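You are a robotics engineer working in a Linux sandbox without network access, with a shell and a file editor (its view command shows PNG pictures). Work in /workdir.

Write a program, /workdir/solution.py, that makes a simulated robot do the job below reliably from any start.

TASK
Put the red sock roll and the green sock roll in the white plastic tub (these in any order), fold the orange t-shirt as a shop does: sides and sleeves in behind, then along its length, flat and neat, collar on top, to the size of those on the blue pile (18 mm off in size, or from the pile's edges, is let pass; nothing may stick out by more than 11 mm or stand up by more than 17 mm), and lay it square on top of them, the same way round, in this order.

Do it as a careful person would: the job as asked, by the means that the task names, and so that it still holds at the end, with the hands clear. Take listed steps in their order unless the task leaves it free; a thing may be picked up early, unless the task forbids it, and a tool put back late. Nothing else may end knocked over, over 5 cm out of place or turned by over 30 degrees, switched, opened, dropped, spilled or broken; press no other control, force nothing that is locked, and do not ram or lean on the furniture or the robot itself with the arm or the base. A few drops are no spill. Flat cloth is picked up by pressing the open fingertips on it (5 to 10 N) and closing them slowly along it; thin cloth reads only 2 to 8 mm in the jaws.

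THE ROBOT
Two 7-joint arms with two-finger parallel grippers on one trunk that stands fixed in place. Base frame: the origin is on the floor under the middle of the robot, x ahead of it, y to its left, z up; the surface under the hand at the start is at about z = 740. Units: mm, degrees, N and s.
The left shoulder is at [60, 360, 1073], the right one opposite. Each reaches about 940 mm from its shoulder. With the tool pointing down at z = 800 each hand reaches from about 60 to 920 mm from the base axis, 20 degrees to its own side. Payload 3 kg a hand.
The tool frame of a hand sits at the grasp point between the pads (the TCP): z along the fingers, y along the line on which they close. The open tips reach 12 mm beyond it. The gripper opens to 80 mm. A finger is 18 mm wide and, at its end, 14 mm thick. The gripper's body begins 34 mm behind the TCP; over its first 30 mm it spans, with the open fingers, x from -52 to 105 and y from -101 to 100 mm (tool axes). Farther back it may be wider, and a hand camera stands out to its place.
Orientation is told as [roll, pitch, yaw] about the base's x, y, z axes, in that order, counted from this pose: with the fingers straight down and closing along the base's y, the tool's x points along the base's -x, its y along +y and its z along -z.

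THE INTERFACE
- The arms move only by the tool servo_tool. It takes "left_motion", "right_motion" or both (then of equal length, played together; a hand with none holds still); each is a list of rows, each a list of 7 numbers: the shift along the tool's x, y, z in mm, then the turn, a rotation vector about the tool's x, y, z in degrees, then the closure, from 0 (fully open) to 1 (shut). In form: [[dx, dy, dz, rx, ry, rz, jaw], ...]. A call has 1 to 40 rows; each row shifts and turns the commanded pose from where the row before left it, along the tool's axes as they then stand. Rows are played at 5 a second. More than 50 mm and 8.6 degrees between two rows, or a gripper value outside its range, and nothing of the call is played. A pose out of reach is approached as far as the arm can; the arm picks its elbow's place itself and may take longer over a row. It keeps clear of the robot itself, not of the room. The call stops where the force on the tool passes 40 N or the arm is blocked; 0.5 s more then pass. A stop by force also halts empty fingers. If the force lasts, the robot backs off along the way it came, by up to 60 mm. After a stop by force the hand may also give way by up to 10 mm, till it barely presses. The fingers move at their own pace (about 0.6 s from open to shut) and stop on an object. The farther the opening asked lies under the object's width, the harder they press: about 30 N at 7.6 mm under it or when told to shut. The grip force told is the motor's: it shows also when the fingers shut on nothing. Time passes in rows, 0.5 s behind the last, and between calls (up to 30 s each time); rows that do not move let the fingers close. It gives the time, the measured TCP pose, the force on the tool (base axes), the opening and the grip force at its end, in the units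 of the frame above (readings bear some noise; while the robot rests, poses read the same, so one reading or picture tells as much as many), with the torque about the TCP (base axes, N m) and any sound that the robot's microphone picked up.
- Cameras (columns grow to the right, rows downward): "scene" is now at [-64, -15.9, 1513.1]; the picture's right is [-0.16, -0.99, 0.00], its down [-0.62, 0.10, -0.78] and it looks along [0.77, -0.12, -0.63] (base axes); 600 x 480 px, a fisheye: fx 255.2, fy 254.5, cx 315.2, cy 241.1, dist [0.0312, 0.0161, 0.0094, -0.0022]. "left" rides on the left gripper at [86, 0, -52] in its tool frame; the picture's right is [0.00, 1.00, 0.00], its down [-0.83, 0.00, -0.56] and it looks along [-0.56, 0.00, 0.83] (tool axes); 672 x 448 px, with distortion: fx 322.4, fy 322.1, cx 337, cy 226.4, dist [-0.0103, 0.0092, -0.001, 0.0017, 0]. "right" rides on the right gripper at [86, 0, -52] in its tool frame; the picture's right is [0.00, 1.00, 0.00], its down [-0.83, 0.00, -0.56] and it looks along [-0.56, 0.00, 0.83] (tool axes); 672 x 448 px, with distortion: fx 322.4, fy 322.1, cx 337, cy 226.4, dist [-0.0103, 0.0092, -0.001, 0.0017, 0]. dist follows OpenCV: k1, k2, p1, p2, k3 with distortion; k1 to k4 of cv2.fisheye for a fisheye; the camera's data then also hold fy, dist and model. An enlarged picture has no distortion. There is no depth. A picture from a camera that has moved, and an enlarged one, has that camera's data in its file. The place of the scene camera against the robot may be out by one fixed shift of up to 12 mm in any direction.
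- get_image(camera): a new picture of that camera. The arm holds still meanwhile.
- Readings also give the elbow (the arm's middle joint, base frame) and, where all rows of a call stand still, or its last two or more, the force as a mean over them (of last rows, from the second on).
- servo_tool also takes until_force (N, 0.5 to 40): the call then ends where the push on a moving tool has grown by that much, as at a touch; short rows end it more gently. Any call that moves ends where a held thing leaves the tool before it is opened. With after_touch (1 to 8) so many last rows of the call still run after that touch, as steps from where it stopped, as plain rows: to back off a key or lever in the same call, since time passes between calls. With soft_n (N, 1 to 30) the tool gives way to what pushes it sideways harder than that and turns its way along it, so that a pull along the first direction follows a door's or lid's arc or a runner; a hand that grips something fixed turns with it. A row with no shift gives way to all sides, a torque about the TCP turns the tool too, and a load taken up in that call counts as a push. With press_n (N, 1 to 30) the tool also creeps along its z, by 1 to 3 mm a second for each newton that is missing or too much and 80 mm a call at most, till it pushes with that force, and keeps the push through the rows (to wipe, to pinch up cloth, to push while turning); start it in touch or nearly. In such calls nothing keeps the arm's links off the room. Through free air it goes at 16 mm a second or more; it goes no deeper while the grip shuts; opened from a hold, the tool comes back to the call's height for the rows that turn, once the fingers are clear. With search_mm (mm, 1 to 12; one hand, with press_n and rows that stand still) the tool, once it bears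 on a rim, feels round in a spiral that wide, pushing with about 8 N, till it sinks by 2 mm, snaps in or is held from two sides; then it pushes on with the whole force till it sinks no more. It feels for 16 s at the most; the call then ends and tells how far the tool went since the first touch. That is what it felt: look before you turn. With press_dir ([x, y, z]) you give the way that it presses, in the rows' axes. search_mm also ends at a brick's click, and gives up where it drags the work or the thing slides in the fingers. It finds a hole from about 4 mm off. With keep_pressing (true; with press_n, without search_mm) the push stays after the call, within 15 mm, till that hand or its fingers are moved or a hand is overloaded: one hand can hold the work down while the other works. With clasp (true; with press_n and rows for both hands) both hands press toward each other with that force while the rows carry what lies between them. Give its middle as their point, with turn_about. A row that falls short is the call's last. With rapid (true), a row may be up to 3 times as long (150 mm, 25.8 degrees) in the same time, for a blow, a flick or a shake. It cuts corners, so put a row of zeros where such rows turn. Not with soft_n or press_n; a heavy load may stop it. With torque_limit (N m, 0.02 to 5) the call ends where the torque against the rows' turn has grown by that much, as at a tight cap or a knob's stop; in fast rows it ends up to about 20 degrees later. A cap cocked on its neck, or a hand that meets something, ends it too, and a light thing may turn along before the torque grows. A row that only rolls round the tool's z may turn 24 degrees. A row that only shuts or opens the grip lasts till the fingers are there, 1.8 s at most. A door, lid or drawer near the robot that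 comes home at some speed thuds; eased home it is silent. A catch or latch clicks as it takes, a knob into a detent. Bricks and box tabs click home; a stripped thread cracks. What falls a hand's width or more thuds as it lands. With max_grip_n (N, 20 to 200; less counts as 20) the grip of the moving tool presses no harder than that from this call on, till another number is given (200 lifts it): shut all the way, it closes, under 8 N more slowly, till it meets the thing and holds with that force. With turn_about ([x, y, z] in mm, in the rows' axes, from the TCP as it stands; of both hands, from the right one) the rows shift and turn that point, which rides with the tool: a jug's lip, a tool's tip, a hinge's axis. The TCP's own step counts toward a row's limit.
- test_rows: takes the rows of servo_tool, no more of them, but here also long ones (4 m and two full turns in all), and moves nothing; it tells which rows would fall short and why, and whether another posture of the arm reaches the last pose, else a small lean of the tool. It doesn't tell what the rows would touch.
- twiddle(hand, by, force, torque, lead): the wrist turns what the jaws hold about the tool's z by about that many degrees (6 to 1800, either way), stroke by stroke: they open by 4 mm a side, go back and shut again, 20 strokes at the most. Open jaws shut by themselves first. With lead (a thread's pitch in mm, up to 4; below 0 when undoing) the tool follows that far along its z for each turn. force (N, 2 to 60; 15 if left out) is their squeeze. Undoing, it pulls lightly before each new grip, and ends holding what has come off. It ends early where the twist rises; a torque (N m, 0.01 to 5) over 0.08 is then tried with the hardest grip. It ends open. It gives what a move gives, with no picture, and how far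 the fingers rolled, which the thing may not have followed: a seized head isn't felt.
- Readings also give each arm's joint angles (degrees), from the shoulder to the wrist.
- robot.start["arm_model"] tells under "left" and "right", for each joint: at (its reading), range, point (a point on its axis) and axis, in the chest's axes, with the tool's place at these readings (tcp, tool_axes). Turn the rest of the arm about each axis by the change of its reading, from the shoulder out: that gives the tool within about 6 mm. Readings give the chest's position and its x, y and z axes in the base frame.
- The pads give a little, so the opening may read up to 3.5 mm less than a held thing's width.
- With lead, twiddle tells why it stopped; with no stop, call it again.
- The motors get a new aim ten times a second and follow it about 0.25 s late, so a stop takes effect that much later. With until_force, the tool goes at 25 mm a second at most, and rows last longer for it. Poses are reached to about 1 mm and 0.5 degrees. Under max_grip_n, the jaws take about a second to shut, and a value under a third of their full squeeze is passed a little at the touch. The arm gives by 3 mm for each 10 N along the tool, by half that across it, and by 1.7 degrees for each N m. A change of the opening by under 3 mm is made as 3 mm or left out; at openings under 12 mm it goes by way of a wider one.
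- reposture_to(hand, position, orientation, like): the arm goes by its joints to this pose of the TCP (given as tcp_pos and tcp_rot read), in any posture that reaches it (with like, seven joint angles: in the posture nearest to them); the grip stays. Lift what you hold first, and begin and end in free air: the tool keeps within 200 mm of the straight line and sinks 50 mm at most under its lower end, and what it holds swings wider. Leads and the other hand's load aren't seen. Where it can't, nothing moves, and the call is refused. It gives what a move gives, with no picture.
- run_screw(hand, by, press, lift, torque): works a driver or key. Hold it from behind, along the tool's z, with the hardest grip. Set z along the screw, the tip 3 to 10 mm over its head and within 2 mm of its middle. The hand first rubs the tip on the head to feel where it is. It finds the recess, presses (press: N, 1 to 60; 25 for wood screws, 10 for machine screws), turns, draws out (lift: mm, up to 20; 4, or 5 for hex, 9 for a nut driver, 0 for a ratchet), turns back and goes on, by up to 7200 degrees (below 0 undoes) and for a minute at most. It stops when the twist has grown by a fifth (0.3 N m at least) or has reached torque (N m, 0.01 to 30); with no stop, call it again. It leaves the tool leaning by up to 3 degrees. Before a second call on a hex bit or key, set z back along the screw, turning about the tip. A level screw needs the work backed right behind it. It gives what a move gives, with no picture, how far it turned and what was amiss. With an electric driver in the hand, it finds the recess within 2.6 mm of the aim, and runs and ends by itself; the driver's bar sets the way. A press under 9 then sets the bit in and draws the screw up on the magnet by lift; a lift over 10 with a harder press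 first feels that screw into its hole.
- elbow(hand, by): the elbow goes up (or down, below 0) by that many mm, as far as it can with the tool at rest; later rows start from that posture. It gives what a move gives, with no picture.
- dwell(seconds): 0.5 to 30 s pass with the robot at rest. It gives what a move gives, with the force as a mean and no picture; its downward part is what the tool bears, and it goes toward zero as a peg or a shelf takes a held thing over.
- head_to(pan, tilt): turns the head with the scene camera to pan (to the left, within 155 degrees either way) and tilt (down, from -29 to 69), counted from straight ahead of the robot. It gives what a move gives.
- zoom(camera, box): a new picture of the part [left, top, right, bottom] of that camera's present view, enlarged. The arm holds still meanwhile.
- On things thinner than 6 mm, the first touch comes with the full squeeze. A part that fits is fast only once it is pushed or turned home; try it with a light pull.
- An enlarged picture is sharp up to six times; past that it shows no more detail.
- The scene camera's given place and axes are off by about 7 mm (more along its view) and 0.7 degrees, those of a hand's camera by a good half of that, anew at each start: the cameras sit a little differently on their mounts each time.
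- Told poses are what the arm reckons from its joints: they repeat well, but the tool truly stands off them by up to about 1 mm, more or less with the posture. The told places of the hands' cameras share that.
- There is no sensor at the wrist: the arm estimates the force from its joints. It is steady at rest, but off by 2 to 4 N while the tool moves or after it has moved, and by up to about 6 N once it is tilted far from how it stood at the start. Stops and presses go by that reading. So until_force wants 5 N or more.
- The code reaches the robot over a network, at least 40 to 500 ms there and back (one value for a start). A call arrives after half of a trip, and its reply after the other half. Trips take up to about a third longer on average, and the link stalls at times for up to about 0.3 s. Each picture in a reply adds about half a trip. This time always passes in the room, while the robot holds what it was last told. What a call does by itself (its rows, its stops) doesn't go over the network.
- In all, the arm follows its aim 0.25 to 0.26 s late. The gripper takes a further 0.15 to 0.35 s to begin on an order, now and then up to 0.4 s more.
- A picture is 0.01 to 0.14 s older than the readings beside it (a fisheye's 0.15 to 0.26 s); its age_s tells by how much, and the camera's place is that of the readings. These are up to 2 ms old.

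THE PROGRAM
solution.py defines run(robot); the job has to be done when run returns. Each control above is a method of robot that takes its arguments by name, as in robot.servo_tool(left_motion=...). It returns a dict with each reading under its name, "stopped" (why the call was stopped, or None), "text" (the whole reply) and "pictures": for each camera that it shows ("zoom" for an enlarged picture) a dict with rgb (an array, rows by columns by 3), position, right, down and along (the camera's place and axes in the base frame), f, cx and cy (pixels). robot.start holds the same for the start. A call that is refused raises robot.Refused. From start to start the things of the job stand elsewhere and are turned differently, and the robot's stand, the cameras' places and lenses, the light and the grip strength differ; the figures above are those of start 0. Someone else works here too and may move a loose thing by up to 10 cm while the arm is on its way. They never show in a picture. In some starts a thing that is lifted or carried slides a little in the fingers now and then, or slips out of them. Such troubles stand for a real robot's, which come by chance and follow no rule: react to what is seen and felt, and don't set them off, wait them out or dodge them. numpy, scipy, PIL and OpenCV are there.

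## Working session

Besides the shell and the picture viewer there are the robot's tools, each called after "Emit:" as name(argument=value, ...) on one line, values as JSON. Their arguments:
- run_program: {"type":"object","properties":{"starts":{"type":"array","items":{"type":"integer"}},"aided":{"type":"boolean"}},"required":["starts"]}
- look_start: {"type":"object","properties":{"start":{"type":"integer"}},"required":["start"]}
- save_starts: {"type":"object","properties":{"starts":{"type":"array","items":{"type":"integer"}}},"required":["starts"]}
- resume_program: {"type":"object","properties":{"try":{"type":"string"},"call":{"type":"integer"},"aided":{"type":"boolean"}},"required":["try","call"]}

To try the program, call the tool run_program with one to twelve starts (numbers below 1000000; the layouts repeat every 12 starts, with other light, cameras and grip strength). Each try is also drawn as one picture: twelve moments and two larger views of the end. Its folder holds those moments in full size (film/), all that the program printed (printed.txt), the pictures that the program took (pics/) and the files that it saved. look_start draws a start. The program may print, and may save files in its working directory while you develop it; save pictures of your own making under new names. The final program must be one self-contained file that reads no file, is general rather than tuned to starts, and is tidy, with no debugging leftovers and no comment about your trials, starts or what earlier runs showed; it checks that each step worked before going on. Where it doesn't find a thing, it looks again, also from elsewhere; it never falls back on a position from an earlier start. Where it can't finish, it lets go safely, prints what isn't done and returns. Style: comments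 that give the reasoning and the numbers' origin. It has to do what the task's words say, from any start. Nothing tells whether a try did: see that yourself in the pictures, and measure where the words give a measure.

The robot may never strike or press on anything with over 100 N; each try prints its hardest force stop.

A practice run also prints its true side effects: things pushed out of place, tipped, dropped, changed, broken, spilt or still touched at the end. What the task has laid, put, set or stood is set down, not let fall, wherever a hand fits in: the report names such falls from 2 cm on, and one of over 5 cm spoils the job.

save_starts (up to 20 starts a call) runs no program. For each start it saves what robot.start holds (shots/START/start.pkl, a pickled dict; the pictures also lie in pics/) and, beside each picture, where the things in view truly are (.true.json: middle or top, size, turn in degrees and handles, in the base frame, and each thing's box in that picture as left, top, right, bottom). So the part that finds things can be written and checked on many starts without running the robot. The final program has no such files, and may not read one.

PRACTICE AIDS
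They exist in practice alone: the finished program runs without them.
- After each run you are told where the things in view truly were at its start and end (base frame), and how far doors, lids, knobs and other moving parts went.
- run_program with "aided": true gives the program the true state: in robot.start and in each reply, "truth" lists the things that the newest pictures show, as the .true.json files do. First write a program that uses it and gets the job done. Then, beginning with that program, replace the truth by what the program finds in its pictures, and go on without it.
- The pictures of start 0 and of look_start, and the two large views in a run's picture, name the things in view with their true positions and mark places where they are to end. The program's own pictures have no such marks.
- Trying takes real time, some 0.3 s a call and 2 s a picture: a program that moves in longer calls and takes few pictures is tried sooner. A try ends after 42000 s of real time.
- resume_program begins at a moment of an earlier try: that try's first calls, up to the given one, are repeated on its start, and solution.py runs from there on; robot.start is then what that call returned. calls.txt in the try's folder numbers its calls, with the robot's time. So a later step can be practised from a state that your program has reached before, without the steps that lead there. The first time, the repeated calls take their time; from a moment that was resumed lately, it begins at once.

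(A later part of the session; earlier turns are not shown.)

```bash
cd /workdir && cat src/i_fold.py src/j_run.py
```

```text
# ---------------------------------------------------------------- folding
# The shirt lies face down along the table, collar to the right, with its far side folded in.
# The near side is folded in too, then the hem is laid on the shoulders, so the sleeves stay flat.
# Held by both corners of its open end, the packet cannot come undone: it is turned over onto the pile.

WIDTH = PILE_SIZE[1] - 4                      # of the strip, which spreads a little when it is doubled
CREASES = WIDTH - 10                          # from fold to fold; their rounds add the rest
INSET = 18.0                                  # the near fold lies this far inside the table's edge
LOOP = 9.0                                    # cloth that goes into the round of a fold
SIDE_PINCH, SIDE_DEPTH = 30.0, 12.0           # an edge is pinched with one finger just outside of it
SIDE_HEIGHT, HEM_HEIGHT = 28.0, 34.0          # the tips let go this high, just clear of the layers below
HEM_PINCH = 36.0                              # wide enough for the hem and the side that is folded on it
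HEM_SHORT = 35.0                              # of the collar's tips; the last pinch slides the hem on by about that
# The task lets 18 mm pass in size and place, and 11 mm stick out. A picture measures them to about 2 mm.
SIZE_PLAY, STICK_OUT = 19.0, 12.0

# From the arm model, for two hands one behind the other: the least distance at which the arms pass each
# other; by the hand that is the far one, its turn and the near one's turn and lean; postures with elbows out.
APART = 178.0
STANCE = {"left": (0.0, 0.0, 20.0), "right": (8.0, -6.0, 27.0)}
FAR_POSTURE, NEAR_POSTURE = [10, 40, 10, 88, -20, 40, -160], [0, 10, 0, 145, -25, -5, 25]
CANT = 3.0                                    # brings one finger down to the table while the other is on the cloth


def fold_near_side(cell, sight, top, hem):
    """Draw the shirt in by its near cuff and hem corner, and lay that side over.

    Each hand gathers the edge into a ridge that runs along the fold, which unfolds when it is let go.
    """
    span = (60.0, LENGTH - 20)
    fold = top.at(np.c_[sight.edge(top, 1, *span), span])
    lie = Lie(fold[0], bearing(fold[1] - fold[0]))
    grips = {"right": top.at((SIDE_DEPTH + 4 - CUFF[0][0], CUFF[0][1] + 3)), "left": hem.at((SIDE_DEPTH - HALF_WIDTH, LENGTH - 11))}
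    for grip in grips.values():               # the outer finger has to come down on the table
        grip[0] = max(grip[0], cell.front + 5 + SIDE_PINCH / 2)
    aside, down = (dict(zip(grips, v)) for v in lie.pattern(list(grips.values())).T)
    flap = {h: -aside[h] - SIDE_PINCH / 2 - CREASES for h in HANDS}   # from the fold to the inner finger
    note("far fold", top.pattern(fold[0]), hem.pattern(fold[1]), lie, flap["right"], flap["left"], grips["right"])
    if not (110 < flap["right"] < 185 and 30 < flap["left"] < 95):
        raise Trouble("the far side is not folded as it should be")
    pinch(cell, plies=2, **{h: pinch_pose(cell, h, grips[h], lie.turn - 180 * (h == "left"), SIDE_PINCH) for h in HANDS})
    held = {h: cell.arms.at(h) for h in HANDS}

    def at(share, rise, speed):
        return {**{h: pose((cell.front + INSET - flap[h] + share * (2 * flap[h] - LOOP), cell.hem - 11 - down["left"] + down[h]),
                           TABLE + 14 + (SIDE_HEIGHT - 14) * share + rise * (flap[h] - 18), p[3] + 90 - lie.turn, SHUT) for h, p in held.items()}, "speed": speed}

    # The arc stays a tenth inside the circle about the fold, so that the rest of the shirt is not pulled.
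    end = canted(at(1, 0, 18), heading(0))
    carry(cell, {h: changed(p, z=TABLE + 14) for h, p in held.items()}, at(0, 0, 26), at(0.12, 0.55, 30), at(0.5, 0.85, 30),
          canted(at(0.85, 0.55, 30), heading(0), 0.5), end, *lay_off(end, heading(0)))


def pinch_end(cell, far, lie, sides, edge, opening):
    """Pinch both corners of an end of the folded shirt, the hand far behind the other.

    The outer fingers come down that far down the lie. Returns the poses, and how much cloth lies between
    there and the inner fingers. The arms pass each other only with their cameras turned away from each
    other, if the far hand leans no more than its reach needs and the near one leans back.
    """
    arms, inward = cell.arms, -np.sign(edge)
    asides = np.mean(sides) + np.array([0.5, -0.5]) * max(APART, sides[1] - sides[0] - 36)
    asides += np.clip(cell.front + 14 - lie.at((asides[1], edge))[0], 0.0, 10.0)      # the near fingers need the table under them
    grips = {}
    for hand, aside, turn, least in zip((far, OTHER[far]), asides, STANCE[far], (0.0, STANCE[far][2])):
        spot = lie.at((aside, edge + inward * opening / 2))
        turn += lie.turn - 90
        # A leaning finger touches with its rear corner.
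        poses = [touching(pose(spot + min(tilt, 8) * heading(turn), TABLE, turn - 180 * SIDE[hand] * (hand == far), opening,
                               inward * CANT * across(heading(turn)) + tilt * heading(turn))) for tilt in np.arange(least, 36.0)]
        grips[hand] = next((p for p in poses if wrist_distance(hand, p) <= WRIST_REACH - 7), poses[-1])
    ready = {h: changed(p, xy=p[:2] + (0, 150 * SIDE[h]), z=CLEAR + 60) for h, p in grips.items()}
    for hand in sorted(HANDS, key=lambda h: -SIDE[h] * ready[h][1]):
        arms.reposture(hand, ready[hand], FAR_POSTURE if hand == far else NEAR_POSTURE)
    arms.must(ready)
    arms.raise_elbows()
    used = pinch(cell, **grips)
    held = {h: arms.at(h) for h in HANDS}
    # A repeated pinch opens wider to both sides, and finds the cloth already drawn in somewhat.
    return ({h: changed(p, lean=p[4:6] - inward * CANT * heading(lie.turn)) for h, p in held.items()},
            {h: opening + 0.8 * (used[h] - opening) for h in HANDS})


def lengthwise(sight):
    """The box round a folded shirt that lies along the table, and a lie at its middle."""
    box = box_round(sight.points, TABLE).turned_like(90.0)
    return box, Lie(box.middle, box.turn)


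def shifted(held, before, after, places, **leg):
    """A leg that takes hands, held on a lie before, to places (aside, down, z) on the lie after, turned with it."""
    turn = after.turn - before.turn
    return {**{h: pose(after.at(places[h][:2]), places[h][2], p[3] + turn, SHUT, p[4] * heading(turn) + p[5] * across(heading(turn)))
               for h, p in held.items()}, **leg}


def see_collar(cell, guess, sides_in_view):
    """The lie of the strip's collar end, which the far hand's camera sees past the hem that it holds."""
    sight = Sight(cell.picture("left"), TABLE + 4, cell.front - 20)
    aside, down = guess.pattern(sight.points).T
    tips = np.sort(np.where(np.abs(aside) < 80, down, np.inf))[3] - GRID
    band = aside[(down > tips + 40) & (down < tips + 70) & (np.abs(aside) < 135)]
    if abs(tips) > 150 or (sides_in_view and len(band) < 100):
        raise Trouble("the collar is out of sight")
    return Lie(guess.at((np.percentile(band, [0.5, 99.5]).mean() if sides_in_view else 0.0, tips)), guess.turn)


def fold_in_half(cell, leeway):
    """Take the hem and lay it on the shoulders."""
    sight = look(cell, "left", cell.hem - 150, TABLE + 8)
    box, lie = lengthwise(sight)
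    near, far = (sight.edge(lie, side, -200.0, 220.0) for side in (-1, 1))
    note("strip", box, near, far, far - near, [sight.ends(lie, aside)[1] for aside in range(-80, 81, 20)])
    if (far - near).min() < WIDTH - 30 - leeway or box.width > WIDTH + 30 + leeway or abs(box.length - LENGTH) > 22 + leeway:
        raise Trouble("the sides are not folded as they should be")
    hem = np.median([sight.ends(lie, aside)[1] for aside in range(-80, 81, 20)])
    held, bites = pinch_end(cell, "left", lie, (near[1], far[1]), hem + 2, HEM_PINCH)
    asides = {h: lie.pattern(p[:2])[0] - (near[1] + far[1]) / 2 for h, p in held.items()}
    deeper = {h: bites[h] - HEM_PINCH for h in HANDS}

    def at(collar, back, height, speed):
        # The cloth in a pinch unfolds forward when it is let go, so a deeper one ends farther back.
        # While the strip hangs from it, it stays lower instead, or the strip would swing round.
        hung = min(back / 120, 1.0)
        return shifted(held, lie, collar, {h: (asides[h], HEM_SHORT + HEM_PINCH - 2 + back + (1 - hung) * deeper[h],
                                               TABLE + height - hung * deeper[h]) for h in HANDS}, speed=speed)

    # Lifted high and to the left, the hem draws the strip along, which makes room for the pile.
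    collar = Lie((cell.front + INSET + WIDTH / 2 - 2, -5.0), 90.0)
    first = {**{h: changed(p, z=TABLE + 30) for h, p in held.items()}, "speed": 16}
    held["right"][4] = min(held["right"][4] + 5, 32.0)    # higher up, the near hand needs more lean to pass the far arm
    # On a low arch the stiff strip would push its own collar along.
    carry(cell, first, at(collar, 281, 100, 34), at(collar, 291, 200, 34), at(collar, 206, 205, 38), at(collar, 115, 178, 38))
    collar = see_collar(cell, collar, True)
    note("collar", collar)
    carry(cell, at(collar, 45, 115, 34))
    collar = see_collar(cell, collar, False)
    note("collar", collar)
    forward = -heading(collar.turn)
    end = canted(at(collar, 0, HEM_HEIGHT, 18), forward)
    carry(cell, canted(at(collar, 10, 66, 26), forward, 0.55), end, *lay_off(end, forward))
    cell.rest()
    return collar


def check_packet(sight, box, leeway):
    """The folded shirt has the pile's size, and nothing sticks out of it."""
    sides = sight.sides(box)
    usual = np.median(sides, axis=1)
    out, notch = (np.array([box.length, box.width] * 2) / 2 - usual).max(), (usual - sides.min(1)).max()
    note("neat", box, usual[0] + usual[2], usual[1] + usual[3], out, notch)
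    if np.abs(np.subtract((box.length, box.width), PILE_SIZE)).max() > SIZE_PLAY + leeway:
        raise Trouble("the shirt is not folded to the pile's size")
    # The neck is a notch of 18 mm, and the shoulders slope by more.
    if out > STICK_OUT + leeway or notch > 26 + leeway:
        raise Trouble("the folded shirt's edges are not straight")


def see_packet(cell, collar):
    sight = Sight(cell.view_down("left", collar.at((0.0, 70.0)), TABLE + 40), TABLE + 12, cell.front - 20)
    return sight, *lengthwise(sight)


# ---------------------------------------------------------------- stacking

ROOM = 90.0                                   # between the pile and the packet's open end, for the hands
END_PINCH, END_FROM = 54.0, 21.0              # from a shoulder's edge to well onto the hem, to catch all layers
END_HEIGHT = 29.0                             # above the pile, just clear of the packet's lower half
# The packet is laid a little short: letting go may drag it on, and only its fold can be pushed.
# It settles some mm to the right of where the hands take it.
LAY_ON, LAY_LEFT = -4.0, 3.0
PAT_FORCE = 20.0                              # lowers a bulge by 6 to 12 mm for good
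HIGHEST = 21.0 + 17.0                         # a folded shirt's thickness, and what the task lets stand up


def bring_pile(cell, collar):
    """Push the pile to within the left hand's reach, but leave room for the hands at the packet's open end."""
    cell.travel(left=cell.parked("left"))
    pile = cell.find("pile", "right")
    goal = pile.moved((min(pile.middle[0], cell.front + 155), collar.origin[1] - ROOM - pile.width / 2), 3.0)
    cell.move_pile("pile", goal, 16.0)
    picture = cell.view_down("right", cell.boxes["pile"].middle, pile.top + 40)
    pile = cell.find("pile", "right", picture)
    ends = [collar_at(picture, pile.top, pile.moved(pile.middle, pile.turn + turn)) for turn in (0, 180)]
    note("pile", pile, goal, *ends)
    if ends[1] > ends[0]:
        print("The shirt will not lie the same way round: the pile's collars point toward the robot.")
    cell.rest()


def left_behind(cell, hand, lie, spot):
    """Whether the hand's camera sees cloth on the table just outside of the spot that it has lifted."""
    picture = cell.picture(hand)
    flat = lie.at(lie.pattern(spot) + np.mgrid[-6:37:3.0, -22:0:3.0].reshape(2, -1).T * (SIDE[hand], 1))
    columns, rows = project(picture, np.c_[flat, np.full(len(flat), TABLE + 3)])
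    share = map_coordinates(coloured(picture, "orange"), [rows, columns], order=1).mean()
    note("behind", share)
    return share > 0.15


def turn_onto_pile(cell, collar):
    """Take the packet by the corners of its open end, and turn it over onto the pile."""
    for deeper in (0.0, 14.0, None):
        if deeper is None:
            raise Trouble("the shoulders do not come up with the hem")
        sight, box, lie = see_packet(cell, collar)
        near, far = (sight.edge(lie, side, -90.0, 90.0) for side in (-1, 1))
        note("packet", box, near, far, far - near, [sight.ends(lie, a) for a in (-85, -57, 0, 57, 85)], lie.pattern(collar.origin))
        tips = lie.pattern(collar.origin)[1] if not deeper else min(sight.ends(lie, aside)[0] for aside in (-57, 57)) - 3
        held, bites = pinch_end(cell, "right", lie, (near[0], far[0]), tips + END_FROM, END_PINCH + deeper)
        middle = lie.at(((near[0] + far[0]) / 2, np.mean([lie.pattern(p[:2])[1] for p in held.values()])))
        asides = {h: Lie(middle, lie.turn).pattern(p[:2])[0] for h, p in held.items()}

        def lifted(xy, turned, height, speed):
            return shifted(held, lie, Lie(xy, lie.turn - turned), {h: (asides[h], 0.0, TABLE + height) for h in HANDS}, speed=speed)

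        # The hands begin to turn as they rise, since the arms would meet higher up.
        onward = heading(lie.turn)
        carry(cell, {**{h: changed(p, z=TABLE + 25) for h, p in held.items()}, "speed": 14}, lifted(middle + 34 * onward, 11, 95, 26))
        if not any([left_behind(cell, h, lie, held[h][:2]) for h in HANDS]):
            break
        back = canted(lifted(middle + (END_PINCH / 2 + 10) * onward, 0, HEM_HEIGHT, 20), -onward, 0.6)
        carry(cell, back, *lay_off(back, -onward))
        cell.rest()
    pile = cell.boxes["pile"]
    goal = Lie(pile.middle, pile.turn)
    fold = np.median([sight.ends(lie, aside)[1] for aside in range(-80, 81, 20)])
    reaches = {h: fold - (tips + END_FROM + bites[h]) for h in HANDS}      # from the fold to the inner fingers
    hang = np.mean(list(reaches.values())) + 20
    ends = {h: reaches[h] - PILE_SIZE[0] / 2 + LAY_ON for h in HANDS}
    top = pile.top - TABLE + hang + 22
    note("laying", fold, tips, hang, ends["left"], ends["right"])

    def laying(back, height, speed):
        places = {h: (asides[h] - LAY_LEFT, ends[h] - back * hang, pile.top + max(height * hang, END_HEIGHT)) for h in HANDS}
        return canted(shifted(held, lie, goal, places, speed=speed), heading(goal.turn), 1 - height)

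    # The fold comes down 20 mm short of its place, and is drawn there while the hands still bear most of the weight.
    # The rest of the way is that of a hanging chain that is laid down without sliding.
    carry(cell, lifted(middle + 25 * onward, 33, 170, 32), lifted(middle - 10 * onward, 55, top, 32),
          lifted(goal.at((0.0, -box.length / 2 - 20)), lie.turn - goal.turn, top, 30))
    end = laying(0, 0, 18)
    carry(cell, laying(1.04, 0.97, 20), laying(0.74, 0.86, 30), laying(0.41, 0.65, 30), laying(0.2, 0.43, 30), laying(0.065, 0.24, 24),
          end, *lay_off(end, heading(goal.turn)))
    cell.rest()


def see_stack(cell):
    """A sight of the shirt on the pile, its box, and the pile's box.

    The shirt hides most of the pile, which is taken to have moved just as far as its bare parts ask.
    """
    pile = cell.boxes["pile"]
    picture = cell.view_down("right", pile.middle, pile.top + 40)
    blue = coloured(picture, "blue")
    cloth = np.maximum(blue, cv2.dilate(coloured(picture, "orange"), np.ones((5, 5))))
    bare = points_of(opened((plan(picture, pile.top - 5, blue) > 0.5) & (plan(picture, TABLE + 10, cloth) > 0.5), 3))
    bare = bare[pile.gap(bare) < 130]
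    if len(bare) > 20:
        rim = cv2.convexHull(bare.astype(np.float32))[:, 0]
        by = least_squares(lambda k: np.r_[np.maximum(pile.moved(pile.middle + k[:2], pile.turn + k[2]).gap(rim), 0), k * (0.15, 0.15, 0.4)], np.zeros(3)).x
        pile = cell.boxes["pile"] = pile.moved(pile.middle + by[:2], pile.turn + by[2])
    sight = Sight(picture, pile.top + 14, 0.0)
    box = box_round(sight.points, pile.top).turned_like(pile.turn)
    note("stacked", box, pile, len(bare))
    return sight, box, pile


def square_up(cell):
    """Push the shirt flush where its fold or a side overhangs the pile. Its open end would only crumple."""
    for _ in range(3):
        _, box, pile = see_stack(cell)
        along, aside = pile.local(box.middle)
        over, face = max((-along, 0), (-aside, 1), (aside, -1))
        note("nudge", over, face, along, aside)
        if not 7 < over < 50:
            return
        inward = pile.turn + 90 * face
        flush = (box.width if face else box.length) / 2 + 9       # half a finger is 9 mm

        def at(gap, height, speed):
            xy = pile.middle - (flush + gap) * heading(inward)
            return {"right": pose(xy, pile.top + height, inward + 180 * (face < 0), OPEN, 6 * heading(inward)), "speed": speed}

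        # The tips pass just over the pile's rounded edge. The cloth springs back by about 3 mm.
        cell.arms.must(at(over + 16, 80, ROW_SHIFT), at(over + 16, -2, 28), at(-3, -2, 7), at(14, -2, 17), at(14, 80, ROW_SHIFT))


def check_stack(cell, leeway):
    """The folded shirt lies square on the pile, with its collar on top and at the far end."""
    sight, box, pile = see_stack(cell)
    check_packet(sight, box, leeway)
    beyond = sight.sides(pile).max(1) - np.tile(PILE_SIZE, 2) / 2
    note("square", beyond, box.turn - pile.turn, collar_at(sight.picture, sight.z, box))
    if np.abs(beyond).max() > SIZE_PLAY + leeway or abs(box.turn - pile.turn) > 7 + leeway / 2:
        raise Trouble("the shirt does not lie square on the pile")
    if collar_at(sight.picture, sight.z, box) < FRONT_SEAM and not leeway:
        raise Trouble("the collar does not lie on top")


def pat(cell, along, aside):
    """Press the shut fingers straight down on the shirt, that far from the pile's middle. Any stroke would drag it."""
    arms, pile = cell.arms, cell.boxes["pile"]
    along, aside = np.clip((along, aside), (-95, -82), (106, 82))         # nearer to a closed edge, it would be squeezed out
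    above = pose(Lie(pile.middle, pile.turn).at((-aside, along)), pile.top + 80, pile.turn, SHUT)
    arms.must({"right": above}, {"right": changed(above, z=pile.top + 50), "speed": 30})
    arms.go({"right": changed(above, z=pile.top + 20), "speed": 14})
    arms.go({"right": arms.at("right"), "rows": 6}, press_n=PAT_FORCE)
    arms.must({"right": changed(above, z=pile.top + 45), "speed": 14}, {"right": above})


def standing_up(cell, limit):
    """Up to three spots (along, aside) at which the shirt stands higher above the pile than the limit."""
    pile, pictures = cell.boxes["pile"], []
    for turn in pile.turn + np.array([28.0, 0.0, -28.0]):
        # Leaned this far, the camera lies 34 mm below the tips and looks level. It is put at the limit's height.
        p = pose(pile.middle - 175 * heading(turn), pile.top + limit + 34, turn, OPEN, 55 * heading(turn))
        pictures.append(cell.view_from("right", changed(p, z=p[2] - tool_axes(p)[2] @ cell.errors["right"][:3])))
    spots, heights = skyline(pictures, Box(pile.middle, pile.turn, *np.add(PILE_SIZE, 14), pile.top))
    # Behind what stands up, the cloth might be higher still without being seen. So the steepest line of sight counts.
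    steep = (heights - limit) / np.linalg.norm(spots - pictures[1]["position"][:2], axis=1)
    spots, found = np.transpose(pile.local(spots)), []
    note("skyline", limit, heights.max(), heights[np.argmax(steep)], spots[np.argmax(steep)])
    while steep.max() > 0 and len(found) < 3:
        near = np.linalg.norm((spots - spots[np.argmax(steep)]) / (90, 45), axis=1) < 1
        found.append(spots[near & (steep > 0.8 * steep.max())].mean(0))
        steep[near] = 0.0
    return found


def pat_flat(cell, *limits):
    """Pat down what stands higher than each limit in turn, until one is kept."""
    for limit in limits:
        spots = standing_up(cell, limit)
        if not spots:
            return
        for spot in spots:
            note("pat", spot)
            pat(cell, *spot)
    if standing_up(cell, HIGHEST):
        raise Trouble("a part of the folded shirt stands up")


# ---------------------------------------------------------------- the job

ATTEMPTS = 3


def take_off_pile(cell):
    """If the shirt lies on the pile, trail it onto the table to the left. Hung from a corner of its fold, it comes undone."""
    pile = cell.boxes["pile"]
    for _ in range(3):
        try:
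            points = look(cell, "right", pile.middle[1], pile.top + 10).points
        except Trouble:
            return
        points = points[pile.gap(points) < -28]
        if len(points) * GRID ** 2 < 1000:
            return
        spot = points[np.argmax(points @ heading(pile.turn + 135))]
        pinch(cell, plies=2, right=pinch_pose(cell, "right", spot, pile.turn + 90, slack=40.0, level=pile.top))
        last = holding("right", 640, 240, 90)
        carry(cell, {"right": changed(cell.arms.at("right"), z=TABLE + 470), "left": cell.parked("left")},
              holding("right", 690, -20, 450), holding("right", 690, 0, 380), last, *release(last))


def fold_and_stack(cell, leeway):
    """One attempt, from the shirt lying anyhow. Its measures may be off by the leeway beyond what the task lets pass."""
    if "basket" in cell.home:
        take_off_pile(cell)
    else:
        empty_basket(cell)
    make_room(cell)
    fold_near_side(cell, *open_out(cell))
    collar = fold_in_half(cell, leeway)
    check_packet(*see_packet(cell, collar)[:2], leeway + 9)       # the collar still stands out past the hem
    bring_pile(cell, collar)
    turn_onto_pile(cell, collar)
    square_up(cell)
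    check_stack(cell, leeway + 4)                                 # patting moves the edges a little
    for aside in (68.0, -68.0):                                   # the sides bulge where they go round the fold
        pat(cell, -72.0, aside)
    pat_flat(cell, 32.0, 32.0, 33.0, 34.0, 36.0)
    check_stack(cell, 0.0)
    cell.move_pile("full pile", cell.home["pile"], 30.0)
    pat_flat(cell, 35.0, 36.0)
    check_stack(cell, 3.0)                                        # the hidden pile's place is now less sure


def stack_shirt(cell):
    for left in reversed(range(ATTEMPTS)):
        try:
            # With no attempt left, a fold that is roughly right is better than none.
            return fold_and_stack(cell, 0.0 if left else 20.0)
        except Trouble as trouble:
            if not left:
                raise
            print("The shirt is taken up again:", trouble)
            let_go(cell)


def put_back(cell):
    """Return what was pushed aside. The task lets 50 mm and 30 degrees pass."""
    def astray(name):
        box, home = cell.boxes[name], cell.home.get(name, cell.boxes[name])
        return np.linalg.norm(box.middle - home.middle) > 38 or abs(wrap(box.turn - home.turn)) > 20

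    if astray("basket"):
        cell.move_basket(cell.home["basket"], 28.0)
    if astray("pile"):
        cell.move_pile("full pile", cell.home["pile"], 30.0)
    for name in ("basket", "pile"):
        if astray(name):
            raise Trouble("the %s is out of place" % name)


def check_socks(cell):
    if len(socks_in_tub(cell, over_tub(cell, "right", OPEN))) < len(SOCKS):
        put_socks_away(cell)


def run(robot):
    cell = Cell(robot)
    try:
        cell.survey()
    except Trouble as trouble:
        print("Nothing is done:", trouble)
        return
    for step, undone in ((put_socks_away, "The sock rolls are not both in the tub"),
                         (stack_shirt, "The shirt does not lie neatly folded on the pile"),
                         (put_back, "What was pushed aside is not all back"),
                         (check_socks, "The sock rolls are not both seen in the tub at the end")):
        try:
            step(cell)
            cell.rest()
        except (Trouble, Lost, robot.Refused) as trouble:
            print("%s: %s" % (undone, trouble))
            try:
                let_go(cell)
            except Trouble:
                cell.arms.go({h: changed(cell.arms.at(h), opening=OPEN) for h in HANDS})
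```

```bash
cd /workdir && cat src/a_head.py src/b_arms.py src/d_cell.py
```

```text
"""Put two sock rolls in the tub, fold the orange t-shirt and lay it on the blue pile."""
import cv2
import numpy as np
from scipy.ndimage import binary_fill_holes, map_coordinates
from scipy.optimize import least_squares
from scipy.spatial.transform import Rotation

HANDS = ("left", "right")
OTHER = {"left": "right", "right": "left"}
SIDE = {"left": 1.0, "right": -1.0}           # sign of the arm's side along the base's y

TABLE = 740.0                                 # height of the top, from the robot's description
TIPS = 12.0                                   # the finger tips reach this far beyond the TCP
SHUT = 0.0                                    # jaw openings are given in mm throughout
OPEN = 80.0


class Trouble(Exception):
    """A step did not work and there is no safe way to go on with it."""


class Lost(Exception):
    """The shirt is out of reach for good."""


def unit(v):
    v = np.asarray(v, float)
    return v / (np.linalg.norm(v) + 1e-9)


def heading(degrees):
    return np.array([np.cos(np.radians(degrees)), np.sin(np.radians(degrees))])


def bearing(v):
    return float(np.degrees(np.arctan2(v[1], v[0])))


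def across(v):
    """The flat vector a quarter turn to the left of v."""
    return np.array([-v[1], v[0]], float)


def wrap(degrees, period=360.0):
    return (degrees + period / 2) % period - period / 2


class Box:
    """An upright box on the table: middle, bearing of its length, length, width, top height."""

    def __init__(self, middle, turn, length, width, top):
        self.middle, self.turn = np.asarray(middle, float), turn
        self.length, self.width, self.top = length, width, top

    def moved(self, middle, turn):
        return Box(middle, turn, self.length, self.width, self.top)

    def turned_like(self, turn):
        """The same box, with the side that points nearest to that bearing counted as its length."""
        quarters = round((turn - self.turn) / 90)
        sides = (self.width, self.length) if quarters % 2 else (self.length, self.width)
        return Box(self.middle, self.turn + 90 * quarters, *sides, self.top)

    def local(self, points):
        d = np.asarray(points, float)[..., :2] - self.middle
        return d @ heading(self.turn), d @ across(heading(self.turn))

    def gap(self, points):
        """Flat distance of points from the box, below zero inside it."""
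        a, b = self.local(points)
        a, b = np.abs(a) - self.length / 2, np.abs(b) - self.width / 2
        return np.hypot(np.maximum(a, 0), np.maximum(b, 0)) + np.minimum(np.maximum(a, b), 0)

    def corners(self):
        a, b = heading(self.turn) * self.length / 2, across(heading(self.turn)) * self.width / 2
        return self.middle + np.array([a + b, a - b, -a - b, -a + b])


# ---------------------------------------------------------------- arms
# A pose is [x, y, z, yaw, lean x, lean y, opening]. The place is that between the finger tips.
# The fingers point down, are turned by yaw about the vertical, and their tips are then swung by
# the lean (degrees) toward that flat direction. Unlike a rotation matrix this keeps count of
# which way round the wrist is wound. The camera is on the side opposite to heading(yaw).

DOWN = np.diag([-1.0, 1.0, -1.0])             # tool axes with the fingers down and yaw 0
ROW_SHIFT, ROW_TURN = 47.0, 8.3               # just under the limits of a row, 50 mm and 8.6 degrees
# From the arm model: the wrist centre lies 219 mm behind the tips and 88 mm to the side, and is
# 719 mm from the shoulder with the elbow straight. The margin keeps the elbow a little bent.
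WRIST_BACK, WRIST_ASIDE, WRIST_REACH = 219.0, 88.0, 706.0


def shoulder(hand):
    return np.array([60.0, 360.0 * SIDE[hand], 1073.0])


def pose(xy, z, yaw=0.0, opening=OPEN, lean=(0.0, 0.0)):
    return np.array([xy[0], xy[1], z, yaw, lean[0], lean[1], opening], float)


def changed(p, xy=None, z=None, yaw=None, opening=None, lean=None):
    """A copy of pose p with the named parts replaced."""
    return pose(p[:2] if xy is None else xy, p[2] if z is None else z, p[3] if yaw is None else yaw,
                p[6] if opening is None else opening, p[4:6] if lean is None else lean)


def swing(lean):
    return Rotation.from_rotvec([lean[1], -lean[0], 0.0], degrees=True).as_matrix()


def tool_axes(p):
    return swing(p[4:6]) @ Rotation.from_euler("z", p[3], degrees=True).as_matrix() @ DOWN


def tcp(p):
    return p[:3] - TIPS * tool_axes(p)[:, 2]


def drawn_back(p, distance):
    """Pose p, drawn back along its fingers."""
    return np.r_[p[:3] - distance * tool_axes(p)[:, 2], p[3:]]


def touching(p, level=TABLE):
    """Pose p at the height at which the lowest corner of its fingers, 18 by 14 mm, meets the level."""
    axes = tool_axes(p)
    return changed(p, z=level + 9 * abs(axes[2, 0]) + (p[6] / 2 + 14) * abs(axes[2, 1]))


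def wrist_distance(hand, p):
    along = tool_axes(p)[:, 2]
    out = p[:3] - WRIST_BACK * along - shoulder(hand)
    return np.linalg.norm(out - WRIST_ASIDE * unit(out - (out @ along) * along))


def reachable(hand, p, front=0.0):
    """Pose p, leaned away from the shoulder as the arm's length needs.

    It is raised if the gripper's body would then touch the table, which begins at x = front.
    """
    away = unit(p[:2] - shoulder(hand)[:2])
    for extra in range(71):
        q = changed(p, lean=p[4:6] + extra * away)
        if wrist_distance(hand, q) <= WRIST_REACH:
            body = body_points(q)
            return changed(q, z=q[2] + TABLE + 4 - body[body[:, 0] > front - 25, 2].min(initial=TABLE + 4))
    raise Trouble("the %s hand cannot reach %s" % (hand, np.round(p[:3])))


def yaw_fits(hand, xy, yaw):
    """The last joint turns 209 degrees one way and 119 the other, counted from the arm's plane."""
    turn = (yaw - bearing(np.asarray(xy) - shoulder(hand)[:2])) * SIDE[hand]
    return -197.0 < turn < 107.0


# The underside of the gripper's body and of its camera, in the tool's axes.
BODY = np.array([(x, y, -34.0) for x in (-34, 0, 34) for y in np.linspace(-101, 101, 9)]
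                + [(-52, y, -50.0) for y in (-40, 0, 40)]
                + [(x, y, -34.0) for x in (65, 85, 105) for y in (-25, 0, 25)])


def body_points(p):
    return tcp(p) + BODY @ tool_axes(p).T


def clearance(p, boxes):
    """Least distance of the hand, but for its tips, from the table and from the boxes on it."""
    fingers = [(x, s * (p[6] / 2 + d), z) for x in (-10, 10) for s in (-1, 1) for d, z in ((16, 0.0), (32, -22.0))]
    points = tcp(p) + np.vstack([BODY, fingers]) @ tool_axes(p).T
    least = points[:, 2].min() - TABLE
    for box in boxes:
        least = min(least, np.maximum(box.gap(points), points[:, 2] - box.top).min())
    return least


class Arms:
    """Moves both hands through poses given in the base frame."""

    def __init__(self, robot):
        self.robot = robot
        self.now = robot.start
        self.front = 0.0                      # x of the table's front edge, once it is known
        self.yaw = {h: 0.0 for h in HANDS}
        self.opening = {h: min(self.width(h), OPEN) for h in HANDS}

    def width(self, hand):
        return self.now[hand + "_width"]

    def force(self, hand):
        return np.array(self.now[hand + "_ft_force"], float)

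    def holds(self, hand):
        """Cloth reads 2 to 8 mm in shut jaws, empty ones read 0."""
        return self.opening[hand] == SHUT and self.width(hand) > 0.8

    def at(self, hand):
        """The measured pose, with the opening last asked for."""
        axes = Rotation.from_euler("xyz", self.now[hand + "_tcp_rot"], degrees=True).as_matrix() @ DOWN
        lean = unit(axes[:2, 2]) * np.degrees(np.arccos(np.clip(-axes[2, 2], -1, 1)))
        yaw = bearing((swing(lean).T @ axes @ DOWN)[:2, 0])
        yaw = self.yaw[hand] + wrap(yaw - self.yaw[hand])
        return np.array([*(self.now[hand + "_tcp_pos"] + TIPS * axes[:, 2]), yaw, *lean, self.opening[hand]])

    def _rows(self, hand, poses):
        rows, last = [], self.at(hand)
        for p in poses:
            axes = tool_axes(last)
            turn = Rotation.from_matrix(axes.T @ tool_axes(p)).as_rotvec(degrees=True)
            rows.append([float(v) for v in (*(axes.T @ (tcp(p) - tcp(last))), *turn, np.clip(1 - p[6] / OPEN, 0, 1))])
            last = p
        return rows

    def _leg(self, begin, end, rows, speed):
        """Equal steps for all hands from one set of poses to the next, each within a row's limits."""
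        for hand in begin:
            rows = max(rows, int(np.ceil(np.linalg.norm(end[hand][:3] - begin[hand][:3]) / speed)))
        while True:
            steps = {}
            for hand in begin:
                line = [begin[hand] + (end[hand] - begin[hand]) * k / rows for k in range(rows + 1)]
                steps[hand] = [line[0]] + [reachable(hand, p, self.front) for p in line[1:]]
            turn = max(np.degrees(Rotation.from_matrix(tool_axes(p).T @ tool_axes(q)).magnitude())
                       for s in steps.values() for p, q in zip(s, s[1:]))
            wound = max(abs(end[h][3] - begin[h][3]) / rows for h in begin)
            if max(turn, wound) <= ROW_TURN or rows > 60:
                return {hand: s[1:] for hand, s in steps.items()}
            rows += 1

    def go(self, *legs, **options):
        """Play legs, each {hand: pose} with an optional "speed" (mm a row) or least number of "rows".

        A hand that a leg does not name stays where it is. Returns False if a call was cut short.
        """
        hands = [h for h in HANDS if any(h in leg for leg in legs)]
        path = {h: [] for h in hands}
        last = {h: self.at(h) for h in hands}
        for leg in legs:
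            end = {h: leg.get(h, last[h]) for h in hands}
            steps = self._leg(last, end, leg.get("rows", 1), leg.get("speed", ROW_SHIFT))
            for hand in hands:
                path[hand] += steps[hand]
                last[hand] = steps[hand][-1]
        for k in range(0, len(path[hands[0]]), 40):
            part = {h: path[h][k:k + 40] for h in hands}
            try:
                self.now = self.robot.servo_tool(**{h + "_motion": self._rows(h, part[h]) for h in hands}, **options)
            except self.robot.Refused as refusal:
                raise Trouble("a move was refused: %s" % refusal) from None
            off = {h: np.linalg.norm([tcp(p) - self.now[h + "_tcp_pos"] for p in part[h]], axis=1) for h in hands}
            cut = bool(self.now["stopped"]) or "out of reach" in self.now["text"]
            reached = int(np.argmin(sum(off.values()))) if cut else -1
            for hand in hands:
                self.yaw[hand], self.opening[hand] = part[hand][reached][3], round(part[hand][reached][6], 3)
            if cut:
                return False
        return True

    def must(self, *legs, **options):
        if not self.go(*legs, **options):
            raise Trouble("a move was cut short: %s" % (self.now["stopped"] or "out of reach"))

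    def reposture(self, hand, p, like):
        """Take an empty hand through free air to pose p, in the posture nearest to those joint angles."""
        angles = Rotation.from_matrix(tool_axes(p) @ DOWN).as_euler("xyz", degrees=True)
        try:
            self.now = self.robot.reposture_to(hand=hand, position=tcp(p).tolist(), orientation=angles.tolist(), like=like)
            self.yaw[hand] = p[3]
        except self.robot.Refused:
            self.must({hand: changed(p, opening=self.opening[hand])})

    def raise_elbows(self, hands=HANDS):
        """The elbows drift from move to move. At their highest they leave the most room between the arms."""
        for hand in hands:
            self.now = self.robot.elbow(hand=hand, by=200)


# ---------------------------------------------------------------- the work place

CLEAR = TABLE + 115                           # tips at this height pass over all that is on the table
PILE_SIZE = (241.0, 214.0)                    # the pile's footprint as seen, and the rounds of its edges


class Cell:
    """The robot at its table: its arms, its corrected cameras and what it has found there."""

    def __init__(self, robot):
        self.robot = robot
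        self.arms = Arms(robot)
        self.errors = {h: np.zeros(6) for h in HANDS}
        self.boxes = {}                       # where the things are now
        self.home = {}                        # where those were that have been pushed aside
        self.front = None                     # x of the table's front edge
        self.left_edge = np.inf               # y of its left edge
        self.lane = None                      # y of the middle of the shirt when it lies open
        self.hem = None                       # and of its hem

    def picture(self, hand):
        raw = self.robot.get_image(camera=hand)["pictures"][hand]
        return remounted(dict(raw, hand=hand, tool=tool_axes(self.arms.at(hand))), self.errors[hand])

    def parked(self, hand):
        """High on the hand's own side, out of the other's way."""
        return pose((500.0, 540.0 * SIDE[hand]), TABLE + 290)

    def viewpoint(self, hand, y, lean=-10.0):
        """Leaned back a little at this height, the camera sees from the table's front edge to x = 930."""
        y = np.clip(y * SIDE[hand], -100.0, 540.0) * SIDE[hand]
        return pose((670.0, y), TABLE + 363, lean=(lean, 0.0))

    def travel(self, **goals):
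        """Take empty hands to poses in free air, rising first where they are low."""
        here = {h: self.arms.at(h) for h in goals}
        low = {h: changed(p, z=CLEAR) for h, p in here.items() if p[2] < CLEAR - 5}
        self.arms.must(*([low] if low else []), goals)

    def rest(self):
        """Part the empty hands, each toward its own side, and park them with their wrists unwound."""
        self.arms.go({h: changed(p, z=max(p[2], CLEAR)) for h in HANDS for p in [self.arms.at(h)]},
                     {h: changed(p, xy=(p[0], np.clip(p[1] + 130 * SIDE[h], -540, 540)), z=max(p[2], CLEAR + 50))
                      for h in HANDS for p in [self.arms.at(h)]})
        for hand in HANDS:
            self.arms.reposture(hand, self.parked(hand), [0, -5, 0, 135, 0, 50, 0])

    def view_from(self, hand, p):
        goals, other = {hand: p}, OTHER[hand]
        if abs(self.arms.at(other)[1] - p[1]) < 330 and not self.arms.holds(other):
            goals[other] = self.parked(other)
        self.travel(**goals)
        return self.picture(hand)

    def view(self, hand, y, lean=-10.0):
        return self.view_from(hand, self.viewpoint(hand, y, lean))

    def view_down(self, hand, xy, level):
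        """A picture from 320 mm straight above a point. The lean keeps the fingers out of a folded shirt's way."""
        return self.view_from(hand, pose(xy + np.array([45.0, 0.0]), level + 230, lean=(-20.0, 0.0)))

    def find(self, name, hand, picture=None):
        """Look for a thing: in the picture at hand, where it was last seen, then along the table."""
        box = find_box(picture, name, self.left_edge) if picture else None
        places = [(hand, self.boxes[name].middle[1])] if name in self.boxes else []
        places += [(h, y * SIDE[h]) for h in (hand, OTHER[hand]) for y in (330.0, 130.0, 530.0)]
        for h, y in places:
            # The middle of the view lies at x = 770 with the hand upright, and 6.4 mm farther for each degree of lean.
            x = self.boxes[name].middle[0] if name in self.boxes else 860.0 if name == "tub" else 720.0
            first = np.clip((x - 770) / 6.4, -26.0, 14.0)
            for lean in (first, first + (12 if first > 0 else -10)):
                box = box or find_box(self.view(h, y, lean), name, self.left_edge)
        if box is None:
            raise Trouble("the %s was not found" % name)
        if "pile" in name and name in self.boxes:     # its outline does not tell its collar from its sides
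            box = box.turned_like(self.boxes[name].turn)
        self.boxes[name] = box
        return box

    def survey(self):
        """Calibrate both hand cameras on the bare middle of the table, then find its edges and the things."""
        pictures = []
        for hand in HANDS:
            side = SIDE[hand]
            for goal in (pose((640.0, 130.0 * side), TABLE + 358, 0.0, lean=(-10.0, 0.0)),
                         pose((660.0, 60.0 * side), TABLE + 218, -90.0 * side),
                         pose((705.0, 40.0 * side), TABLE + 248, -180.0 * side, lean=(25.0, 0.0))):
                self.arms.must({hand: goal, OTHER[hand]: self.parked(OTHER[hand])})
                pictures.append(self.picture(hand))
        self.errors = mount_errors(pictures)
        self.front = self.arms.front = table_edges(remounted(pictures[0], self.errors["left"]))[0]
        self.travel(**{h: self.viewpoint(h, 350.0 * SIDE[h], -6.0) for h in HANDS})
        picture = self.picture("left")
        self.left_edge = table_edges(picture)[1]
        self.find("basket", "left", picture)
        self.find("pile", "right", self.picture("right"))

    def obstacles(self):
        return [self.boxes[name] for name in ("basket", "pile", "tub") if name in self.boxes]

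    def push(self, name, hand, contact, goal):
        """Bring the hand against a thing, push that to the box goal and look where it is.

        contact(box, play) is the hand's pose against the box, or that many mm short of it. Both
        open fingers bear on the thing, 94 mm apart, so that it takes the hand's turn as well.
        """
        arms, box = self.arms, self.boxes[name]
        self.home.setdefault(name.split()[-1], box)
        start, end = contact(box, 18.0), contact(goal, 0.0)
        self.travel(**{hand: changed(start, z=CLEAR + 20)})
        arms.must({hand: changed(start, z=box.top + 40), "speed": 30})
        if arms.go({hand: start}, until_force=12):
            arms.go({hand: contact(box, 0.0), "speed": 9})
            # A light thing judders as it slides, which can trip the force stop. One that is blocked gets no farther.
            for _ in range(4):
                before = arms.at(hand)
                if arms.go({hand: end, "speed": 11}) or np.linalg.norm(arms.at(hand)[:2] - before[:2]) < 10:
                    break
            here = arms.at(hand)
            arms.go({hand: changed(here, xy=here[:2] + (contact(goal, 12.0) - end)[:2])})
            self.boxes[name] = goal.moved(goal.middle + here[:2] - end[:2], goal.turn)
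        return self.find(name, hand)

    def move_basket(self, goal, within):
        """Push the empty basket away by its near wall, or draw it back by the inside of that wall."""
        def contact(box, play):
            # Half a finger is 9 mm. The tips reach 22 mm below the rim, so the body stays above it.
            beyond = -7 - play if way[0] > 0 else 20 + play
            return pose(box.middle + (beyond - box.length / 2) * heading(box.turn), box.top - 22, box.turn)

        for _ in range(3):
            way = goal.middle - self.boxes["basket"].middle
            if np.linalg.norm(way) > within:
                self.push("basket", "left", contact, goal)

    def push_pile(self, name, face, goal):
        """Push the pile by its lower shirt, which carries what lies on it. The face is counted in quarter turns from the fold's."""
        # The folded shirts narrow toward the fold, so their sides slant by about 4 degrees.
        slant = (0, 86, 180, -86)[face]
        # The lean keeps all but the tips off the upper layers, and a full pile has more of them. The wrist
        # cannot wind so far that the camera is always on the outside, and over the pile it needs more lean.
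        flip, lean = (0, 15.0) if wrap(goal.turn + slant) > -45 else (180, 22.0)
        lean += 9.0 * (name == "full pile")

        def contact(box, play):
            inward = wrap(box.turn + slant)
            xy = box.middle - (PILE_SIZE[face % 2] / 2 + 4 + play) * heading(inward)
            return pose(xy, TABLE + 11, inward + flip, OPEN, lean * heading(inward))

        seen = self.push(name, "right", contact, goal)
        self.boxes["pile"] = self.boxes["pile"].moved(seen.middle, seen.turn)

    def move_pile(self, name, goal, within):
        """Push the pile until it is seen within that many mm of the box goal, and half as many degrees."""
        self.travel(left=self.parked("left"))
        for _ in range(4):
            box = self.boxes[name] = self.boxes["pile"]
            way = goal.middle - box.middle
            if np.linalg.norm(way) < within and abs(goal.turn - box.turn) < within / 2:
                return
            # The far face is out of reach.
            face = max((k for k in range(4) if heading(box.turn + 90 * k)[0] > -0.7), key=lambda k: way @ heading(box.turn + 90 * k))
            inward = heading(goal.turn + 90 * face)
            # It takes a run to steer the pile or to turn it. What is too much is pushed back next.
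            run = max(1.5 * abs(way @ across(inward)), 2.5 * abs(goal.turn - box.turn))
            extra = max(0.0, run - way @ inward) if abs(inward[1]) > 0.7 else 0.0
            self.push_pile(name, face, goal.moved(goal.middle + extra * inward, goal.turn))
```

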